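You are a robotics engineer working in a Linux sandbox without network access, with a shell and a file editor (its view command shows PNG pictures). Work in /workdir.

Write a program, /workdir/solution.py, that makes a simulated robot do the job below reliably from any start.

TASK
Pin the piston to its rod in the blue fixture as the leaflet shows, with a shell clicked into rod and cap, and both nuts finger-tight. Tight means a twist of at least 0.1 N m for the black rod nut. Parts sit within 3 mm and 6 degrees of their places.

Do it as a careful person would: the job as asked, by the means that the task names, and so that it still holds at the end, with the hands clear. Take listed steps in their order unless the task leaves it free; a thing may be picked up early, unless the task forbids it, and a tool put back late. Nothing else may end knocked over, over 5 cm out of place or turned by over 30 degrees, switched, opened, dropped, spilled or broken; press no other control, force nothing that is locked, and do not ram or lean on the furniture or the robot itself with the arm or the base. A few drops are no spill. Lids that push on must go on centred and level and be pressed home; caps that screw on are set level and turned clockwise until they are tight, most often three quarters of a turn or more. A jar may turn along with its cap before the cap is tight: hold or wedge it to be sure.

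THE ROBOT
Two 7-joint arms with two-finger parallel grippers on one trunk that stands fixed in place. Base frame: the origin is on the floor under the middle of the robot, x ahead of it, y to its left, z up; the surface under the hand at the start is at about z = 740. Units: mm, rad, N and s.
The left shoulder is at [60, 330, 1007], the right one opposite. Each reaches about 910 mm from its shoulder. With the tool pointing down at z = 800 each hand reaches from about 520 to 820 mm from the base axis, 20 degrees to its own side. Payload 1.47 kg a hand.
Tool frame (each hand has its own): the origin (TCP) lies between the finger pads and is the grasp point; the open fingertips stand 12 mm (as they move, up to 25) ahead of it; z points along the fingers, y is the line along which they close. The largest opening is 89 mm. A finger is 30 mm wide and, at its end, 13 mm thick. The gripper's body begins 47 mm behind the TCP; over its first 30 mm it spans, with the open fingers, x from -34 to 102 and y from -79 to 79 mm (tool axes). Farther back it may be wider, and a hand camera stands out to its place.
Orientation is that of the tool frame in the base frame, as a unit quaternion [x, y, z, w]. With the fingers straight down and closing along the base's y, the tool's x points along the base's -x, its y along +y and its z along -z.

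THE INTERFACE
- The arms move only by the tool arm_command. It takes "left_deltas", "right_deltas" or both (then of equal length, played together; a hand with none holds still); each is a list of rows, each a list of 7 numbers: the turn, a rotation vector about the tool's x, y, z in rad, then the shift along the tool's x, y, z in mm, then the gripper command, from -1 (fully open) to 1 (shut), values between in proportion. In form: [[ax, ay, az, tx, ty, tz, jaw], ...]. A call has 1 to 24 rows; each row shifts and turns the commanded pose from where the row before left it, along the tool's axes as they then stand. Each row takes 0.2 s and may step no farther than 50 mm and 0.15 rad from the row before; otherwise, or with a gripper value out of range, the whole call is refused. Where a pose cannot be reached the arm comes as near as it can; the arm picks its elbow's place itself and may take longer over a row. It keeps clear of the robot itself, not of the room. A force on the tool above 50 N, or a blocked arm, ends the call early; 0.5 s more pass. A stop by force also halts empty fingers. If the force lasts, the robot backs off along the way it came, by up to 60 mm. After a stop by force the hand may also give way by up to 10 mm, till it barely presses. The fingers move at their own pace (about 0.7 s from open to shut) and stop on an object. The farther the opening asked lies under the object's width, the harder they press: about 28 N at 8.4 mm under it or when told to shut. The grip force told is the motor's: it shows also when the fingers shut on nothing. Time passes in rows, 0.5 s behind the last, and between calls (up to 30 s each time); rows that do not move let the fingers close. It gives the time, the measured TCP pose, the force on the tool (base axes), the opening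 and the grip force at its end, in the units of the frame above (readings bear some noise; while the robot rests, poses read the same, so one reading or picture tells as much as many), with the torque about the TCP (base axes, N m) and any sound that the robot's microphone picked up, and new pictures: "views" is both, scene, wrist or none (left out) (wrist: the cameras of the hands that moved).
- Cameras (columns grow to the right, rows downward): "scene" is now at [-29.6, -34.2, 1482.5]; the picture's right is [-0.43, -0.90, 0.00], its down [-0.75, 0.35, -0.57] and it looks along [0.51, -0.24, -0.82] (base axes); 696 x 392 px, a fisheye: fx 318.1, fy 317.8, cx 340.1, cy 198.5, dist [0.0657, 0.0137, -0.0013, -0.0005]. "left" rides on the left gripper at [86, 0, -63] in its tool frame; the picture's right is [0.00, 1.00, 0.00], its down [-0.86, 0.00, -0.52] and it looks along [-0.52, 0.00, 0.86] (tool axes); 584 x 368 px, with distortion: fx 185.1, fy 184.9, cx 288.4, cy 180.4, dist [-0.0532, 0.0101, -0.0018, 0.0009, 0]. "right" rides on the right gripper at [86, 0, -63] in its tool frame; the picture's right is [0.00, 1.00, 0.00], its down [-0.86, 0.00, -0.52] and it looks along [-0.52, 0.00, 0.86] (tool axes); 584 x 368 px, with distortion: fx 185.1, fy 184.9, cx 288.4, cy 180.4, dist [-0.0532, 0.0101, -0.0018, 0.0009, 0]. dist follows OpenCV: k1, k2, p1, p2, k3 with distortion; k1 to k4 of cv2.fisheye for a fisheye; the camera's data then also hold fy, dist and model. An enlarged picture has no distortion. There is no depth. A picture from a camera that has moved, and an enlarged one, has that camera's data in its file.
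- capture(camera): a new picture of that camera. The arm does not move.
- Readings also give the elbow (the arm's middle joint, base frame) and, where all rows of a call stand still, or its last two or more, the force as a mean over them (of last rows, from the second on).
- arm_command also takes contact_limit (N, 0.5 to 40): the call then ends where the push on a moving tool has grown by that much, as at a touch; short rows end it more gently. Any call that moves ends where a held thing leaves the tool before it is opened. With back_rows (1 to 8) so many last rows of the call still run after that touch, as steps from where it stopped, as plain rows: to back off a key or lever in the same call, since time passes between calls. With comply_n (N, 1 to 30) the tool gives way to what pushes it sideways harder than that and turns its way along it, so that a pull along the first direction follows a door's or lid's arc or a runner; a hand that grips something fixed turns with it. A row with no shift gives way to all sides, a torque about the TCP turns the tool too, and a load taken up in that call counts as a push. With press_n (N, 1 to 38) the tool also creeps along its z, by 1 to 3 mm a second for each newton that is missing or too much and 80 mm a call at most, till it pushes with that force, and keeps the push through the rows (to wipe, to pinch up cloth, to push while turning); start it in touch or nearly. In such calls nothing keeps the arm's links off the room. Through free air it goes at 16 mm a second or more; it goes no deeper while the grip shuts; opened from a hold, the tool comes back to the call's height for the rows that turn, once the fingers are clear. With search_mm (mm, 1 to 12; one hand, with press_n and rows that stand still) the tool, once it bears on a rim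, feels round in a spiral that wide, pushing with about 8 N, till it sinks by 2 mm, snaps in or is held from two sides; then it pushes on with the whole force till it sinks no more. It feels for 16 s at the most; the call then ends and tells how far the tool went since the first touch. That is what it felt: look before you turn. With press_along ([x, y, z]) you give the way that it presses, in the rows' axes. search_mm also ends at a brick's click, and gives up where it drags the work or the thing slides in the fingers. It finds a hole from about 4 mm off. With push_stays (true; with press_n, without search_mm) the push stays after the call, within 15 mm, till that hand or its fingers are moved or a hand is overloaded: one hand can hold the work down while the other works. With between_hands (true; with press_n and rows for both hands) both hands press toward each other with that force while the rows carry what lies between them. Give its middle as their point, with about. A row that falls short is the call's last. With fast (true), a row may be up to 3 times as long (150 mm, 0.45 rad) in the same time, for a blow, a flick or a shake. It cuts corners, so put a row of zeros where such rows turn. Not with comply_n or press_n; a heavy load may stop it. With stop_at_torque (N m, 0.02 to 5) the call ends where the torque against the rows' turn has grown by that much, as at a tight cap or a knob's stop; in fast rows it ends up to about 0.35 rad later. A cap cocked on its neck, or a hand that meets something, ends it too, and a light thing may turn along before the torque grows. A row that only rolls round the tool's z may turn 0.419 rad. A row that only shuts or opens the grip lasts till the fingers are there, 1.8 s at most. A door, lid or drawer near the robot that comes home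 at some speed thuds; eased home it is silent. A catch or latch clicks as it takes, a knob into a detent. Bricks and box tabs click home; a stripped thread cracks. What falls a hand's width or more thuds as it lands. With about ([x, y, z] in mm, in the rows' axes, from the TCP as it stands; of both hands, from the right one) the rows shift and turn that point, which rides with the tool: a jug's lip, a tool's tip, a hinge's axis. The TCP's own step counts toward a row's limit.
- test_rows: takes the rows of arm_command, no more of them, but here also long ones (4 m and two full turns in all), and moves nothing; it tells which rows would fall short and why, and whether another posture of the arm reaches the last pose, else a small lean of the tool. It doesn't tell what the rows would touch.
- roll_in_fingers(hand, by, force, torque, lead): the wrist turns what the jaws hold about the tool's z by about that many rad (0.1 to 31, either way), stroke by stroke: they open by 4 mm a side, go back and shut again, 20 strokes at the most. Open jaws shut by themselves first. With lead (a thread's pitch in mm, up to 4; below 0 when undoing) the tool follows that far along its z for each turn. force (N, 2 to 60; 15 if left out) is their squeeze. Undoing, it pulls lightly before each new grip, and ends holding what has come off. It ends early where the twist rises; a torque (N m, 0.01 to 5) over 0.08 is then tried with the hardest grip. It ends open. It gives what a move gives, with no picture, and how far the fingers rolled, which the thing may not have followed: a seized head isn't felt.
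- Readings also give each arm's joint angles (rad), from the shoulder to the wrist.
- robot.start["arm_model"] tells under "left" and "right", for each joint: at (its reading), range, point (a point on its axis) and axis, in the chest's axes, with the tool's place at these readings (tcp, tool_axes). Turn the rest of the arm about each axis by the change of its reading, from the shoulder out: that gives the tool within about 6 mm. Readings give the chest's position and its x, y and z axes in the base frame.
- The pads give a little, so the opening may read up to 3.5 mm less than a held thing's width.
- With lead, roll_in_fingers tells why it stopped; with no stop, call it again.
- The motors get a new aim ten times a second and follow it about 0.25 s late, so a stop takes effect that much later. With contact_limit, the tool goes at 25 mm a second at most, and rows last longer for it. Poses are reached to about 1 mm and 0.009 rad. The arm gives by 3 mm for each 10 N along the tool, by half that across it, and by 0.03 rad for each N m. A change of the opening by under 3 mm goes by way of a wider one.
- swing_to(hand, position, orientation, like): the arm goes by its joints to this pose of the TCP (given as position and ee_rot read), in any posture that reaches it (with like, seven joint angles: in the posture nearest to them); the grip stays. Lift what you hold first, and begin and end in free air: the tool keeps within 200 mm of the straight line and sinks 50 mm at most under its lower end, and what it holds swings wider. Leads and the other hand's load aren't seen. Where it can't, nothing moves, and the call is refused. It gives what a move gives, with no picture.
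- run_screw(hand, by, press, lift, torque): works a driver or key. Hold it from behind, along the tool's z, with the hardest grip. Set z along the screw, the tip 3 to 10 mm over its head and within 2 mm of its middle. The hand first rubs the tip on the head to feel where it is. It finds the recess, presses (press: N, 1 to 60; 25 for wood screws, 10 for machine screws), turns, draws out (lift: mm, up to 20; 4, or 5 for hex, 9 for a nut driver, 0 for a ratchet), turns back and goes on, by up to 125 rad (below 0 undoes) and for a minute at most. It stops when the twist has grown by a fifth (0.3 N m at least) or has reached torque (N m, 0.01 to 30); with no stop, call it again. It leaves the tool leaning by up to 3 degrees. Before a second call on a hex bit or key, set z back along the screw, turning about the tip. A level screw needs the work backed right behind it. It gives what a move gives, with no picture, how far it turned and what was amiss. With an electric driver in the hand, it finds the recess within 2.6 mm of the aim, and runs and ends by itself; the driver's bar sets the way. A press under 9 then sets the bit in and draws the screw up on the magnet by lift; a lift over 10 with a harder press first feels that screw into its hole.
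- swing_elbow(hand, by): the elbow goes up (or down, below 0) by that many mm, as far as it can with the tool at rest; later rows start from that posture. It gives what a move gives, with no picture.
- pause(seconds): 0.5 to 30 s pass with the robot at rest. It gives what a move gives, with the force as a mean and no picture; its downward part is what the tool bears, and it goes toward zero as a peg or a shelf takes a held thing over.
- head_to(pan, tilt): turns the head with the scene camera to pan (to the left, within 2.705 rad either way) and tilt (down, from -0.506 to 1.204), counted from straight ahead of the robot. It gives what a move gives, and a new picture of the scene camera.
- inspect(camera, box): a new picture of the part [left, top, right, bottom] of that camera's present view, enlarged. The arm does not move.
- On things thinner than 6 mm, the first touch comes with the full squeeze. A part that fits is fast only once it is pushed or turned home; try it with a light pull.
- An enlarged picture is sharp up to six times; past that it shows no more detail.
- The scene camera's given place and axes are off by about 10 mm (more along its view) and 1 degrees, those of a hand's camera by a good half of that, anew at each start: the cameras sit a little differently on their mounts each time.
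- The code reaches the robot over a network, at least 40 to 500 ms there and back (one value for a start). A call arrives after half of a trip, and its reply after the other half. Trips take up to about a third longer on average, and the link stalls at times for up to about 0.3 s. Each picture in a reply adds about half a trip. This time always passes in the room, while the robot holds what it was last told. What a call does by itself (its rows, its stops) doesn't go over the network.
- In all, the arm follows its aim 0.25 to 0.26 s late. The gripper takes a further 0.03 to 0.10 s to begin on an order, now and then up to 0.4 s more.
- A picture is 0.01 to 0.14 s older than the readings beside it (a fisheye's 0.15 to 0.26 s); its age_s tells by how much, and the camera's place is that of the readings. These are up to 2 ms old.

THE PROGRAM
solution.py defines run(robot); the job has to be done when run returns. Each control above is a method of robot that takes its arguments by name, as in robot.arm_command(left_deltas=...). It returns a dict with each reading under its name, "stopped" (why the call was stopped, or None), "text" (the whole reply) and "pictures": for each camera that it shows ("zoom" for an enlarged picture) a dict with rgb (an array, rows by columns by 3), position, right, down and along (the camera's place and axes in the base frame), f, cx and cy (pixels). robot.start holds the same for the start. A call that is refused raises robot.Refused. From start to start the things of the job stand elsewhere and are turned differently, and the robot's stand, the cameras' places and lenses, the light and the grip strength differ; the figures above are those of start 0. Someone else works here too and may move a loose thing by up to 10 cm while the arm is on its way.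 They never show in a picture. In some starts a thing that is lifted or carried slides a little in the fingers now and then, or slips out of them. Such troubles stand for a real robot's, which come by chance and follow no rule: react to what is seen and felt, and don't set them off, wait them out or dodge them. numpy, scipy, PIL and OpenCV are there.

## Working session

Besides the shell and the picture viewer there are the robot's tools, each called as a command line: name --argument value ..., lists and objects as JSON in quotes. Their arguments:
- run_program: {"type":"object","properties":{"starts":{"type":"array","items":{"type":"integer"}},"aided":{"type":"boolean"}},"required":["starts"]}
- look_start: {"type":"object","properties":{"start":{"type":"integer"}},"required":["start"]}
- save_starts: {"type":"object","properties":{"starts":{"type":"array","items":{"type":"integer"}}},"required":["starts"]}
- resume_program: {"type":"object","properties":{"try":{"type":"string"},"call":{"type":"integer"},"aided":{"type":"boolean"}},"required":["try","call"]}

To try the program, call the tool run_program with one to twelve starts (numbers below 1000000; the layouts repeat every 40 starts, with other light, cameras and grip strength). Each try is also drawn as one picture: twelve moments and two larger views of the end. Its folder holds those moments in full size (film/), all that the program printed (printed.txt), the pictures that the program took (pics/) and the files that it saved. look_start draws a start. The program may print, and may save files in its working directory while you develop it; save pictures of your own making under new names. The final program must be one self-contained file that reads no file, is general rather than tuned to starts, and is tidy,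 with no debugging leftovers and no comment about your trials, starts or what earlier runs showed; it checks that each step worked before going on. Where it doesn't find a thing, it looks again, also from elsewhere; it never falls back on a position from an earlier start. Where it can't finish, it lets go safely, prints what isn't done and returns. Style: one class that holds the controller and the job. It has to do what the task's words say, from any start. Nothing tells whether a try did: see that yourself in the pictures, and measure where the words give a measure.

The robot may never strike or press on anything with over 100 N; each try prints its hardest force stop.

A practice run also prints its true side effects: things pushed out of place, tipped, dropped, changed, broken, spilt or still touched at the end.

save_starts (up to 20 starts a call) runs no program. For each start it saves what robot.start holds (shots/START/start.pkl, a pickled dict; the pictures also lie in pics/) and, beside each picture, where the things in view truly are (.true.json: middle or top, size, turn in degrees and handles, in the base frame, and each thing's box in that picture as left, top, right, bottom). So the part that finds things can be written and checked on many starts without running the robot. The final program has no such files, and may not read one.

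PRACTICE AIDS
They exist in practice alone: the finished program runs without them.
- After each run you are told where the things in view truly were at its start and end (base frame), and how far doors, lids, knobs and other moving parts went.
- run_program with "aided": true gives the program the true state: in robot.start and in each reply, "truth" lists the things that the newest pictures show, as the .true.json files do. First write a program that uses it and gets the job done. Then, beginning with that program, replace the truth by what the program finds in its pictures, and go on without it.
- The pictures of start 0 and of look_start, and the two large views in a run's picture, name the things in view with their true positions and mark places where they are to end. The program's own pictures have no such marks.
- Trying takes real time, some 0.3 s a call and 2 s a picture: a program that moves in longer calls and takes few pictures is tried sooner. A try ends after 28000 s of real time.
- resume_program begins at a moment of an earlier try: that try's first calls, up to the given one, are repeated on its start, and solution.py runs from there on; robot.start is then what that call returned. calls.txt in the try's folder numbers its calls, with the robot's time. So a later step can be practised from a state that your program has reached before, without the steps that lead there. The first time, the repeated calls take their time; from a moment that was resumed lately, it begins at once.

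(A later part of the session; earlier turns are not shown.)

```bash
cd /workdir && wc -l src/* && cat src/a_geometry.py src/b_models.py
```

```text
  236 src/a_geometry.py
  218 src/b_models.py
  267 src/c_vision.py
  121 src/d_arm.py
  423 src/e_job.py
  220 src/f_handling.py
  184 src/g_steps.py
 1669 total
"""Pins the piston to its rod in the blue fixture, clicks in both shells, fits the cap and tightens the nuts.

The right arm does the work. Its camera is calibrated on the fixture and on its own fingers, parts are located by
fitting the edges of their models to enlarged pictures, and every grip and way is checked against a box model of
the bench. Poses are 4 x 4 matrices; lengths are in mm.
"""
from functools import lru_cache
from types import SimpleNamespace as Record

import cv2
import numpy as np
from numpy.linalg import inv, norm
from scipy.spatial.transform import Rotation

X, Y, Z = 0, 1, 2


# ---------------------------------------------------------------- poses

def frame(position=(0, 0, 0), axes=np.eye(3)):
    pose = np.eye(4)
    pose[:3, :3], pose[:3, 3] = axes, position
    return pose


def squared(position, axes):
    """The pose with these x, y and z axes, made exactly square."""
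    return frame(position, Rotation.from_matrix(np.transpose(axes)).as_matrix())


def shift(x=0, y=0, z=0):
    return frame((x, y, z))


def twist(step):
    return frame(step[:3], Rotation.from_rotvec(step[3:]).as_matrix())


def untwist(pose):
    return np.r_[pose[:3, 3], Rotation.from_matrix(pose[:3, :3]).as_rotvec()]


def compound(step, pose):
    """The pose shifted, and turned about its own origin, by a step that is given in the outer axes."""
    return frame(pose[:3, 3] + step[:3], twist(step)[:3, :3] @ pose[:3, :3])


def turn(axis, degrees):
    return twist(np.eye(6)[3 + axis] * np.radians(degrees))


def apply(pose, points):
    return np.asarray(points, float) @ pose[:3, :3].T + pose[:3, 3]


def offset(a, b):
    """Distance in mm and angle in degrees between two poses."""
    step = untwist(inv(a) @ b)
    return norm(step[:3]), np.degrees(norm(step[3:]))


def hand_axes(azimuth, tilt):
    """Tool pointing down with its camera toward the azimuth, then tilted to point that way."""
    return turn(Z, azimuth) @ turn(Y, -tilt) @ turn(X, 180)


def densify(ways, step, angle=0.12):
    """Fills ways (count x corners x 4 x 4) with poses no farther apart than step and angle."""
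    poses = [ways[:, 0]]
    for a, b in zip(ways.swapaxes(0, 1)[:-1], ways.swapaxes(0, 1)[1:]):
        slide = b[:, :3, 3] - a[:, :3, 3]
        spin = Rotation.from_matrix(a[:, :3, :3].swapaxes(1, 2) @ b[:, :3, :3]).as_rotvec()
        count = int(max(norm(slide, axis=1).max() / step, norm(spin, axis=1).max() / angle)) + 1
        for share in np.arange(1, count + 1) / count:
            pose = a.copy()
            pose[:, :3, :3] = a[:, :3, :3] @ Rotation.from_rotvec(share * spin).as_matrix()
            pose[:, :3, 3] += share * slide
            poses.append(pose)
    return np.stack(poses, 1)


# ---------------------------------------------------------------- boxes, for keeping clear of things

def block(x0, x1, y0, y1, z0, z1, pose=np.eye(4), margin=0):
    low, high = np.array([x0, y0, z0], float), np.array([x1, y1, z1], float)
    return pose @ frame((low + high) / 2), abs(high - low) / 2 + margin


def block_pair(x0, x1, y0, y1, z0, z1, margin=0):
    return [block(x0, x1, side * y0, side * y1, z0, z1, margin=margin) for side in (1, -1)]


def blocks(items):
    return Record(pose=np.array([pose for pose, _ in items]), half=np.array([half for _, half in items]))


def gather(placed):
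    """One set of boxes from (boxes, pose) pairs."""
    return Record(pose=np.concatenate([pose @ boxes.pose for boxes, pose in placed]),
                  half=np.concatenate([boxes.half for boxes, _ in placed]))


def point_distance(points, boxes):
    """Distance of every point (... x 3) from every box (last axis of the result)."""
    axes = boxes.pose[:, :3, :3]
    local = points @ axes.transpose(1, 0, 2).reshape(3, -1) - (boxes.pose[:, None, :3, 3] @ axes).ravel()
    beyond = np.maximum(abs(local) - boxes.half.ravel(), 0).reshape(*points.shape[:-1], -1, 3)
    return np.sqrt(np.einsum('...i,...i', beyond, beyond))


def separation(pose_a, half_a, pose_b, half_b):
    """Widest gap between paired boxes along any separating axis; negative where they overlap."""
    axes_a = pose_a[:, :3, :3].swapaxes(1, 2)
    rotation = axes_a @ pose_b[:, :3, :3]
    centre = (axes_a @ (pose_b[:, :3, 3] - pose_a[:, :3, 3])[..., None])
    own, other = np.broadcast_to(np.eye(3), rotation.shape), rotation.swapaxes(1, 2)
    axes = np.concatenate([own, other, np.cross(own[:, :, None], other[:, None]).reshape(-1, 9, 3)], 1)
    length = norm(axes, axis=2)
    gaps = (abs(axes @ centre) - abs(axes) @ half_a[..., None] - abs(axes @ rotation) @ half_b[..., None])[..., 0]
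    return np.where(length > 1e-3, gaps / np.maximum(length, 1e-3), -np.inf).max(1)


def clearance(poses, moving, fixed, far=20.0):
    """Least gap (up to far) between the moving boxes, put at each of the poses, and the fixed ones."""
    flat = poses.reshape(-1, 4, 4)
    least = np.full(len(flat), float(far))
    for first in range(0, len(flat), 500):
        placed = flat[first:first + 500, None] @ moving.pose
        reach = norm(moving.half, axis=1)[:, None] + far
        which, a, b = np.nonzero(point_distance(placed[..., :3, 3], fixed) < reach)
        gaps = separation(placed[which, a], moving.half[a], fixed.pose[b], fixed.half[b])
        np.minimum.at(least, first + which, gaps)
    return least.reshape(poses.shape[:-2])


# ---------------------------------------------------------------- meshes, for finding things in pictures

def loft(rings, closed=False):
    """Skin over equally long rings of points; open ends get lids."""
    rings = np.asarray(rings, float)
    count, size = rings.shape[:2]
    faces = []
    for i in range(count if closed else count - 1):
        for j in range(size):
            a, b = i * size + j, i * size + (j + 1) % size
            c, d = (i + 1) % count * size + (j + 1) % size, (i + 1) % count * size + j
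            faces += [(a, b, c), (a, c, d)]
    if not closed:
        last = (count - 1) * size
        for j in range(1, size - 1):
            faces += [(0, j + 1, j), (last, last + j, last + j + 1)]
    points, faces = rings.reshape(-1, 3), np.array(faces)
    return points, faces if np.linalg.det(points[faces]).sum() > 0 else faces[:, ::-1]


def prism(outline, axis, low, high):
    return loft([np.insert(np.array(outline, float), axis, level, axis=1) for level in (low, high)])


def cuboid(x0, x1, y0, y1, z0, z1):
    return prism([(x0, y0), (x1, y0), (x1, y1), (x0, y1)], Z, z0, z1)


def lathe(profile, axis, centre=(0, 0), arc=None, count=24):
    """A closed (radius, height) profile turned about an axis."""
    radius, height = np.array(profile, float).T
    angles = np.linspace(*np.radians(arc), count + 1) if arc else np.arange(count) * 2 * np.pi / count
    return loft([np.insert(np.outer(radius, (np.cos(a), np.sin(a))) + centre, axis, height, axis=1)
                 for a in angles], closed=not arc)


def tube(inner, outer, low, high, axis, centre=(0, 0), arc=None, count=24):
    return lathe([(inner, low), (outer, low), (outer, high), (inner, high)], axis, centre, arc, count)


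def post(profile, centre=(0, 0), count=16):
    """An upright solid with the given (radius, height) sections."""
    angles = np.arange(count) * 2 * np.pi / count
    circle = np.c_[np.cos(angles), np.sin(angles)]
    return loft([np.insert(radius * circle + centre, Z, height, axis=1) for radius, height in profile])


def band(pairs, half_width):
    """A solid between pairs of (y, z) points, reaching half_width to both sides along x."""
    return loft([[(-half_width, *a), (half_width, *a), (half_width, *b), (-half_width, *b)] for a, b in pairs])


def mirrored(pieces, axis):
    flip = np.where(np.arange(3) == axis, -1.0, 1.0)
    return pieces + [(points * flip, faces[:, ::-1]) for points, faces in pieces]


def mesh(pieces):
    """Joins pieces and lists their edges, each with the two faces that meet in it."""
    starts = np.cumsum([0] + [len(points) for points, _ in pieces])
    points = np.concatenate([points for points, _ in pieces])
    faces = np.concatenate([faces + start for (_, faces), start in zip(pieces, starts)])
    normals = np.cross(points[faces[:, 1]] - points[faces[:, 0]], points[faces[:, 2]] - points[faces[:, 0]])
    normals /= np.maximum(norm(normals, axis=1), 1e-9)[:, None]
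    sides = np.concatenate([faces[:, [0, 1]], faces[:, [1, 2]], faces[:, [2, 0]]])
    order = np.argsort(sides.min(1) * len(points) + sides.max(1), kind='stable')
    edges, meeting = sides[order][::2], (order % len(faces)).reshape(-1, 2)
    bend = (normals[meeting[:, 0]] * normals[meeting[:, 1]]).sum(1)
    keep = bend < 0.9999
    return Record(points=points, faces=faces, normals=normals, edges=edges[keep], meeting=meeting[keep],
                  sharp=bend[keep] < 0.8, level=(normals * points[faces[:, 0]]).sum(1))


def hidden(shape, eye, points):
    """Which of the points the shape hides from the eye."""
    corners = shape.points[shape.faces[shape.normals @ eye > shape.level + 1e-3]] - eye
    sides = np.cross(corners[:, [1, 2, 0]], corners[:, [2, 0, 1]])
    sides /= np.minimum((sides[:, 0] * corners[:, 0]).sum(1), -1e-6)[:, None, None]
    rays = (points - eye).T.astype(np.float32)
    a, b, c = (sides[:, i].astype(np.float32) @ rays for i in range(3))
    return ((np.minimum(np.minimum(a, b), c) > 0) & (a + b + c > 1 + 0.4 / norm(rays, axis=0))).any(0)


def outline(shape, pose, eye, step, screens=()):
    """Points and directions along the edges that the eye sees past the screens, which are (shape, pose) pairs."""
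    local_eye = apply(inv(pose), eye)
    first, second = (shape.normals @ local_eye > shape.level)[shape.meeting].T
    edges = shape.edges[(first != second) | (shape.sharp & first)]
    start = shape.points[edges[:, 0]]
    span = shape.points[edges[:, 1]] - start
    length = norm(span, axis=1)
    count = (length / step + np.arange(len(edges)) * 0.618 % 1).astype(int)
    which = np.repeat(np.arange(len(edges)), count)
    share = (np.arange(len(which)) - (np.cumsum(count) - count)[which] + 0.5) / count[which]
    points = apply(pose, start[which] + share[:, None] * span[which])
    directions = span[which] / length[which, None] @ pose[:3, :3].T
    for screen, place in [(shape, pose), *screens]:
        back = inv(place)
        seen = ~hidden(screen, apply(back, eye), apply(back, points))
        points, directions = points[seen], directions[seen]
    return points, directions


# ---------------------------------------------------------------- the hand

CAMERA = shift(86, 0, -63) @ turn(Y, -31.231) @ turn(Z, 90)
WIDEST = 89.0


def fingertip(gap):
    """How far the fingertips stand ahead of the TCP at this opening."""
    return np.sqrt(54.7 ** 2 - (gap / 2 - 9.2) ** 2) - 29.85


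@lru_cache(maxsize=None)
def hand_boxes(gap):
    y, tip = gap / 2, fingertip(gap)
    return blocks([
        *block_pair(-15.3, 15.3, y, y + 7.1, tip - 42, tip),
        *block_pair(-8, 8, y + 6, y + 14, tip - 42, tip - 7),
        *block_pair(-15, 15, y + 3, y + 19, tip - 47, tip - 37, margin=1),
        *block_pair(-15, 15, y + 3, y + 28, tip - 64, tip - 47, margin=2),
        *block_pair(-8, 8, 52, 79, -85, -38, margin=3),
        block(-22, 22, -54, 54, -75, -45, margin=3), block(-30, 30, -54, 54, -110, -75, margin=3),
        block(-36, 36, -54, 54, -150, -110, margin=3),
        block(-57, -30, -16, 16, -122, -80, margin=4),
        block(-14, 14, -16, 16, -28, 2, frame((83.5, 0, -70)) @ turn(Y, -38), margin=5),
        block(-6, 6, -6, 6, -70, 0, frame((88, 0, -88)) @ turn(Y, 54), margin=4)])


@lru_cache(maxsize=64)
def finger_shapes(gap):
    """The finger plates, to be seen, and all of the hand that can hide things from its camera."""
    y, tip = gap / 2, fingertip(gap)

    def plate(half, back, short, corner, y0, y1):
        end = tip - short
        return prism([(-half, tip - back), (half, tip - back), (half, end - corner), (half - corner, end),
                      (corner - half, end), (-half, end - corner)], Y, y + y0, y + y1)

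    plates = mirrored([plate(15.7, 39.4, 0, 2.2, 2.15, 7.15), plate(14.63, 38.3, 1.1, 1.9, 0.16, 2.15),
                       plate(7.5, 39.4, 7.2, 4, 7.15, 14.1)], Y)
    links = mirrored([cuboid(-16, 16, y + 1, y + 30, tip - 66, tip - 35), cuboid(-9, 9, 50, 80, -85, -37)], Y)
    links.append(cuboid(-24, 24, -56, 56, -80, -43))
    around = mirrored([cuboid(-16.1, 16.1, y - 0.2, y + 7.7, tip - 42, tip + 0.4),
                       cuboid(-8.5, 8.5, y + 6, y + 14.6, tip - 42, tip - 6.7)], Y)
    return Record(plates=mesh(plates), links=mesh(links), whole=mesh(around + links))


# ---------------------------------------------------------------- the bench, in the fixture's frame
# Its origin lies on the table under the assembled rod; x runs along the pin, toward the upright.

TABLE = 740.0
MAT = (-285, 110, -204, 235)
HOLDER = shift(-140, -100.5)
PISTON_SEAT, PIN_SEAT, ROD_SEAT = shift(0.6, 0, 3), shift(1.7, 0, 31), shift(z=153)
ROD_LENGTH, STUD_SPREAD, STUD_LENGTH, CAP_HEIGHT = 122.0, 32.0, 41.5, 26.5

FIXTURE = Record(
    shape=mesh([
        *mirrored([cuboid(-16.7, 39.6, 24.05, 37.55, 126.05, 134.9),
                   *mirrored([prism([(10.6, 134.9), (17.1, 134.9), (17.1, 143.05), (13.3, 143.05), (10.6, 139.4)],
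                                    Y, 24.9, 38)], X),
                   prism([(-35.85, 41.9), (-16.15, 36.5), (29.9, 36.5), (29.9, 46.1), (-35.85, 46.1)], Z, 3.05, 12.8)], Y),
        cuboid(-41.1, 71.85, -58.05, 58.05, 0, 3.05), prism([(-60, 0), (-41.1, 0), (-41.1, 3.05)], Y, -40.2, 40.2),
        cuboid(39.6, 55.05, -37.55, 37.55, 3.05, 134.9), cuboid(29.7, 39.6, -11.75, 11.75, 23.15, 42.2),
        cuboid(39.5, 39.6, -30.3, 30.3, 79, 99.55)]),
    boxes=blocks([block(-60.5, 72.5, -58.5, 58.5, 0, 3.3), block(39.7, 55.5, -38, 38, 0, 135),
                  block(29.5, 40, -12, 12, 23, 45), *block_pair(-17, 40, 24, 38, 126, 135),
                  *block_pair(-17.3, 17.3, 24, 38, 135, 143.5), *block_pair(-36.5, 30, 36.5, 46.5, 0, 12.8)]))

PIN_HOLDER = Record(
    shape=mesh([cuboid(-12, 12, -26, 26, 0, 5), cuboid(-12, 12, -9.5, 9.5, 5, 24.7)]),
    boxes=blocks([block(-12, 12, -26, 26, 0, 8), block(-12, 12, -10.5, 10.5, 0, 24.7)]))

SURROUNDINGS = blocks([
    block(-297, 400, -400, 900, -100, 0),                                  # table
    block(-900, 600, -400, -227, -100, 900),                               # side wall
    block(121, 400, -400, 900, 0, 85),                                     # ledge
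    block(0, 100, -400, 900, -20, 500, shift(128, 0, 85) @ turn(Y, 35)),   # leaflets
    block(41, 125, 278, 900, 0, 118), block(-52, 6, 337, 900, 0, 50),      # next station
    block(-48, -16, 318, 340, 0, 8), block(-292, -78, 277, 900, 0, 16)])


# ---------------------------------------------------------------- the parts
# In each part's frame x runs along its bore (the nut's runs along z) and z points up as it stands in the fixture;
# cap and shell are drawn hollow side up.

def grips(closing, width, centre, tilts, depths, cost=0.0, name=''):
    """Grips that close along an axis on a centre, tilted about that axis, with the tips so deep past the centre."""
    found = []
    for tilt in tilts:
        for rank, depth in enumerate(depths):
            for side in (0, 180):
                pose = (frame(centre) @ closing @ hand_axes(0, tilt) @ turn(Z, side)
                        @ shift(z=depth - fingertip(width)))
                found.append(Record(pose=pose, width=width, opening=min(WIDEST, width + 11.0),
                                    cost=cost + 0.4 * rank, name=name))
    return found


def corner_grips(closing, width, point, tilts, cost):
    """Tilted grips for things that lie low: the lower corners of the fingertips come to the point."""
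    found = []
    for tilt in tilts:
        along = 8 * np.cos(np.radians(tilt)) * np.sign(tilt), 0, 15 * abs(np.sin(np.radians(tilt)))
        found += grips(closing, width, point + apply(closing, along), (tilt,), (0,), cost)
    return found


def part_kind(pieces, boxes, rests, offered, symmetry=(0, 180), colour='steel', spots=4):
    """A kind of part, with those of the offered grips for which the hand stays clear of the part itself."""
    boxes = blocks(boxes)
    fitting = [grip for grip in offered
               if clearance(grip.pose @ np.array([shift(z=-back) for back in (0, 20, 40)]),
                            hand_boxes(grip.opening), boxes).min() > 1]
    shape = mesh(pieces)
    low, high = shape.points.min(0), shape.points.max(0)
    return Record(shape=shape, boxes=boxes, grips=fitting, symmetry=np.array([turn(Z, a) for a in symmetry]),
                  rests=[shift(z=-apply(rest, shape.points)[:, Z].min()) @ rest for rest in rests],
                  middle=(low + high) / 2, size=norm(high - low), colour=colour, spots=spots)


def headings(kind, rest, step):
    """The turns about the vertical that give a part, resting this way, all of its different poses."""
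    span = 360 / len(kind.symmetry) if abs(rest[Z, Z]) > 0.9 else 360
    return np.linspace(0, span, int(np.ceil(span / step)), endpoint=False)


ALONG_X, ALONG_Y = turn(Z, 90), np.eye(4)
UPRIGHT, ON_FACE, OVERTURNED = np.eye(4), turn(Y, 90), turn(Y, 180)
ALL_ROUND = range(-180, 180, 10)
SHELL = tube(19.7, 21.7, -8.5, 8.5, X, arc=(181, 359), count=20)


def piston_kind():
    crown = lathe([(0.1, 0), (36, 0), (36, 16), (28.8, 16), (28.8, 11.6), (0.1, 11.6)], Z, count=36)
    skirts = mirrored([tube(32.2, 36, 16, 49.5, Z, arc=(48.4, 131.6), count=10)], Y)
    bosses = mirrored([tube(9.5, 14.5, 11, 30, X, (0, 27.7)),
                       *mirrored([cuboid(19.6, 23.5, 11, 26, 11.6, 43.3)], Y)], X)
    boxes = [block(-36, 36, -9.7, 9.7, 0, 16, turn(Z, a)) for a in range(0, 180, 30)]
    boxes += [block(-24, 24, -36, 36, 16, 49.5), block(-30.5, 30.5, -14.5, 14.5, 16, 42.5)]
    offered = grips(ALONG_Y, 72, (0, 0, 34), ALL_ROUND, (13, 9), name='skirts')
    for angle in (-30, -15, 15, 30):
        offered += grips(turn(Z, angle), 72, (0, 0, 34), range(-45, 46, 15), (18, 12), cost=1.5)
    for angle in range(45, 136, 15):
        offered += grips(turn(Z, angle), 72, (0, 0, 10), (-30, -15, 0, 15, 30), (3, -2), cost=2.5)
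    for grip in offered:
        grip.opening = 87.0
    return part_kind([crown, *skirts, *bosses], boxes, [UPRIGHT], offered)


def rod_kind():
    def arc(radius, angle):
        return radius * np.cos(angle), -radius * np.sin(angle)

    corner = np.arcsin(18 / 29)
    pairs = [((22, 0), (40, 0)), (arc(22, corner / 3), (40, -18)), (arc(22, corner * 2 / 3), (31, -18))]
    pairs += [(arc(22, a), arc(29, a)) for a in np.linspace(corner, np.pi / 2, 6)]
    pairs += [((-a[0], a[1]), (-b[0], b[1])) for a, b in pairs[-2::-1]]
    stud = post([(3.6, 0), (3.6, STUD_LENGTH - 1), (2.6, STUD_LENGTH)], (0, STUD_SPREAD), 12)
    pieces = [band(pairs, 10), tube(9.35, 13.5, -9.5, 9.5, X, (0, -122), count=20), *mirrored([stud], Y),
              prism([(-13, -23), (13, -23), (8.1, -116), (-8.1, -116)], X, -6.7, 6.7)]
    boxes = [*block_pair(-10, 10, 22, 40, -18, 0), block(-10, 10, -22, 22, -29, -21),
             block(-6.7, 6.7, -12.7, 12.7, -109, -29), block(-9.5, 9.5, -13.5, 13.5, -135.5, -108.5),
             *block_pair(-4, 4, 28, 36, 0, STUD_LENGTH)]
    offered = grips(ALONG_Y, 80, (0, 0, -9), [s * t for t in range(40, 145, 5) for s in (1, -1)], (8, 4, 1),
                    name='ends')
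    offered += grips(ALONG_Y, 23, (0, 0, -52), [s * t for t in range(30, 160, 10) for s in (1, -1)], (8, 4, 0),
                     cost=0.5)
    return part_kind(pieces, boxes, [ON_FACE], offered)


def cap_kind(lined=False):
    bore = [(22 * np.cos(a), -22 * np.sin(a)) for a in np.linspace(0, np.pi, 17)]
    pairs = [((y, z), (y, -29 if abs(y) < 21.9 else -CAP_HEIGHT)) for y, z in [(40, 0), *bore, (-40, 0)]]
    holes = [post([(4.4, z - 0.05), (4.4, z + 0.05)], (0, STUD_SPREAD)) for z in (0, -CAP_HEIGHT)]
    boxes = [*block_pair(-10, 10, 22, 40, -CAP_HEIGHT, 0), block(-10, 10, -22, 22, -29, -21)]
    offered = grips(ALONG_Y, 80, (0, 0, -11), range(-70, 71, 10), (9, 4, 0))
    offered += grips(ALONG_Y, 80, (0, 0, -18), range(80, 281, 10), (9, 4, 0))
    offered += grips(ALONG_X, 20, (0, 0, -20), (-20, 0, 20), (7, 2), cost=0.5)
    offered += corner_grips(ALONG_X, 20, (0, 28, -23), range(-60, 61, 10), 2)
    offered += grips(ALONG_X, 20, (0, 0, -20), (160, 180, 200), (10, 5))
    return part_kind([band(pairs, 10), *mirrored(holes, Y), *[SHELL] * lined], boxes, [UPRIGHT, ON_FACE, OVERTURNED],
                     offered, colour='both' if lined else 'steel', spots=6)


def shell_kind():
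    offered = grips(ALONG_X, 17, (0, 0, -20.4), (0,), (0,), name='edges')
    offered += corner_grips(ALONG_X, 17, (0, 0, -20.4), (15, 30, 45), 1)
    offered += grips(ALONG_Y, 43, (0, 0, -3), range(-180, 180, 15), (7, 3), cost=2.5)
    return part_kind([SHELL], [block(-8.5, 8.5, -21.7, 21.7, -21.7, 0)], [UPRIGHT, ON_FACE, OVERTURNED], offered,
                     colour='copper')


def pin_kind():
    body = lathe([(5.8, -28), (7.8, -28), (9, -26.8), (9, 26.8), (7.8, 28), (5.8, 28)], X)
    offered = grips(ALONG_Y, 18, (0, 0, 0), (-30, 0, 30), (7, 2, -1), cost=1)
    for tilt in range(10, 65, 5):
        for x, cost in ((-29, 0), (-32, 0.7), (-35, 1.4)):
            offered += grips(ALONG_Y, 18, (x, 0, 0), (tilt,), (9, 5, 2), cost, name='end')
    return part_kind([body], [block(-28, 28, -9, 9, -9, 9)], [UPRIGHT], offered)


def pin_pushes():
    """Ways of pushing the pin's near end with a corner of the shut fingertips."""
    return [Record(pose=shift(-28, 0, -1) @ hand_axes(0, tilt) @ shift(-14.3, 0, 0.7 - fingertip(0)) @ turn(Z, side),
                   width=0.0, opening=0.0, cost=abs(tilt - 40) / 20) for tilt in range(20, 65, 5) for side in (0, 180)]


def nut_kind():
    pieces = [post([(8.5, 0), (8.5, 2.2)], count=20), post([(7.5, 2.2), (7.5, 10.5)], count=6),
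              post([(4.3, 10.45), (4.3, 10.55)]), post([(4.3, -0.05), (4.3, 0.05)])]
    offered = []
    for angle in range(-24, 25, 8):
        offered += grips(turn(Z, angle), 13, (0, 0, 4.5), (0,), (0,), cost=abs(angle) / 10, name='flats')
        offered += corner_grips(turn(Z, angle), 13, (0, 0, 2.5), range(15, 61, 9), 1 + abs(angle) / 10)
    return part_kind(pieces, [block(-8.5, 8.5, -8.5, 8.5, 0, 2.2), block(-7.5, 7.5, -7, 7, 0, 10.5)],
                     [UPRIGHT, OVERTURNED], offered, symmetry=range(0, 360, 60), spots=12)
```

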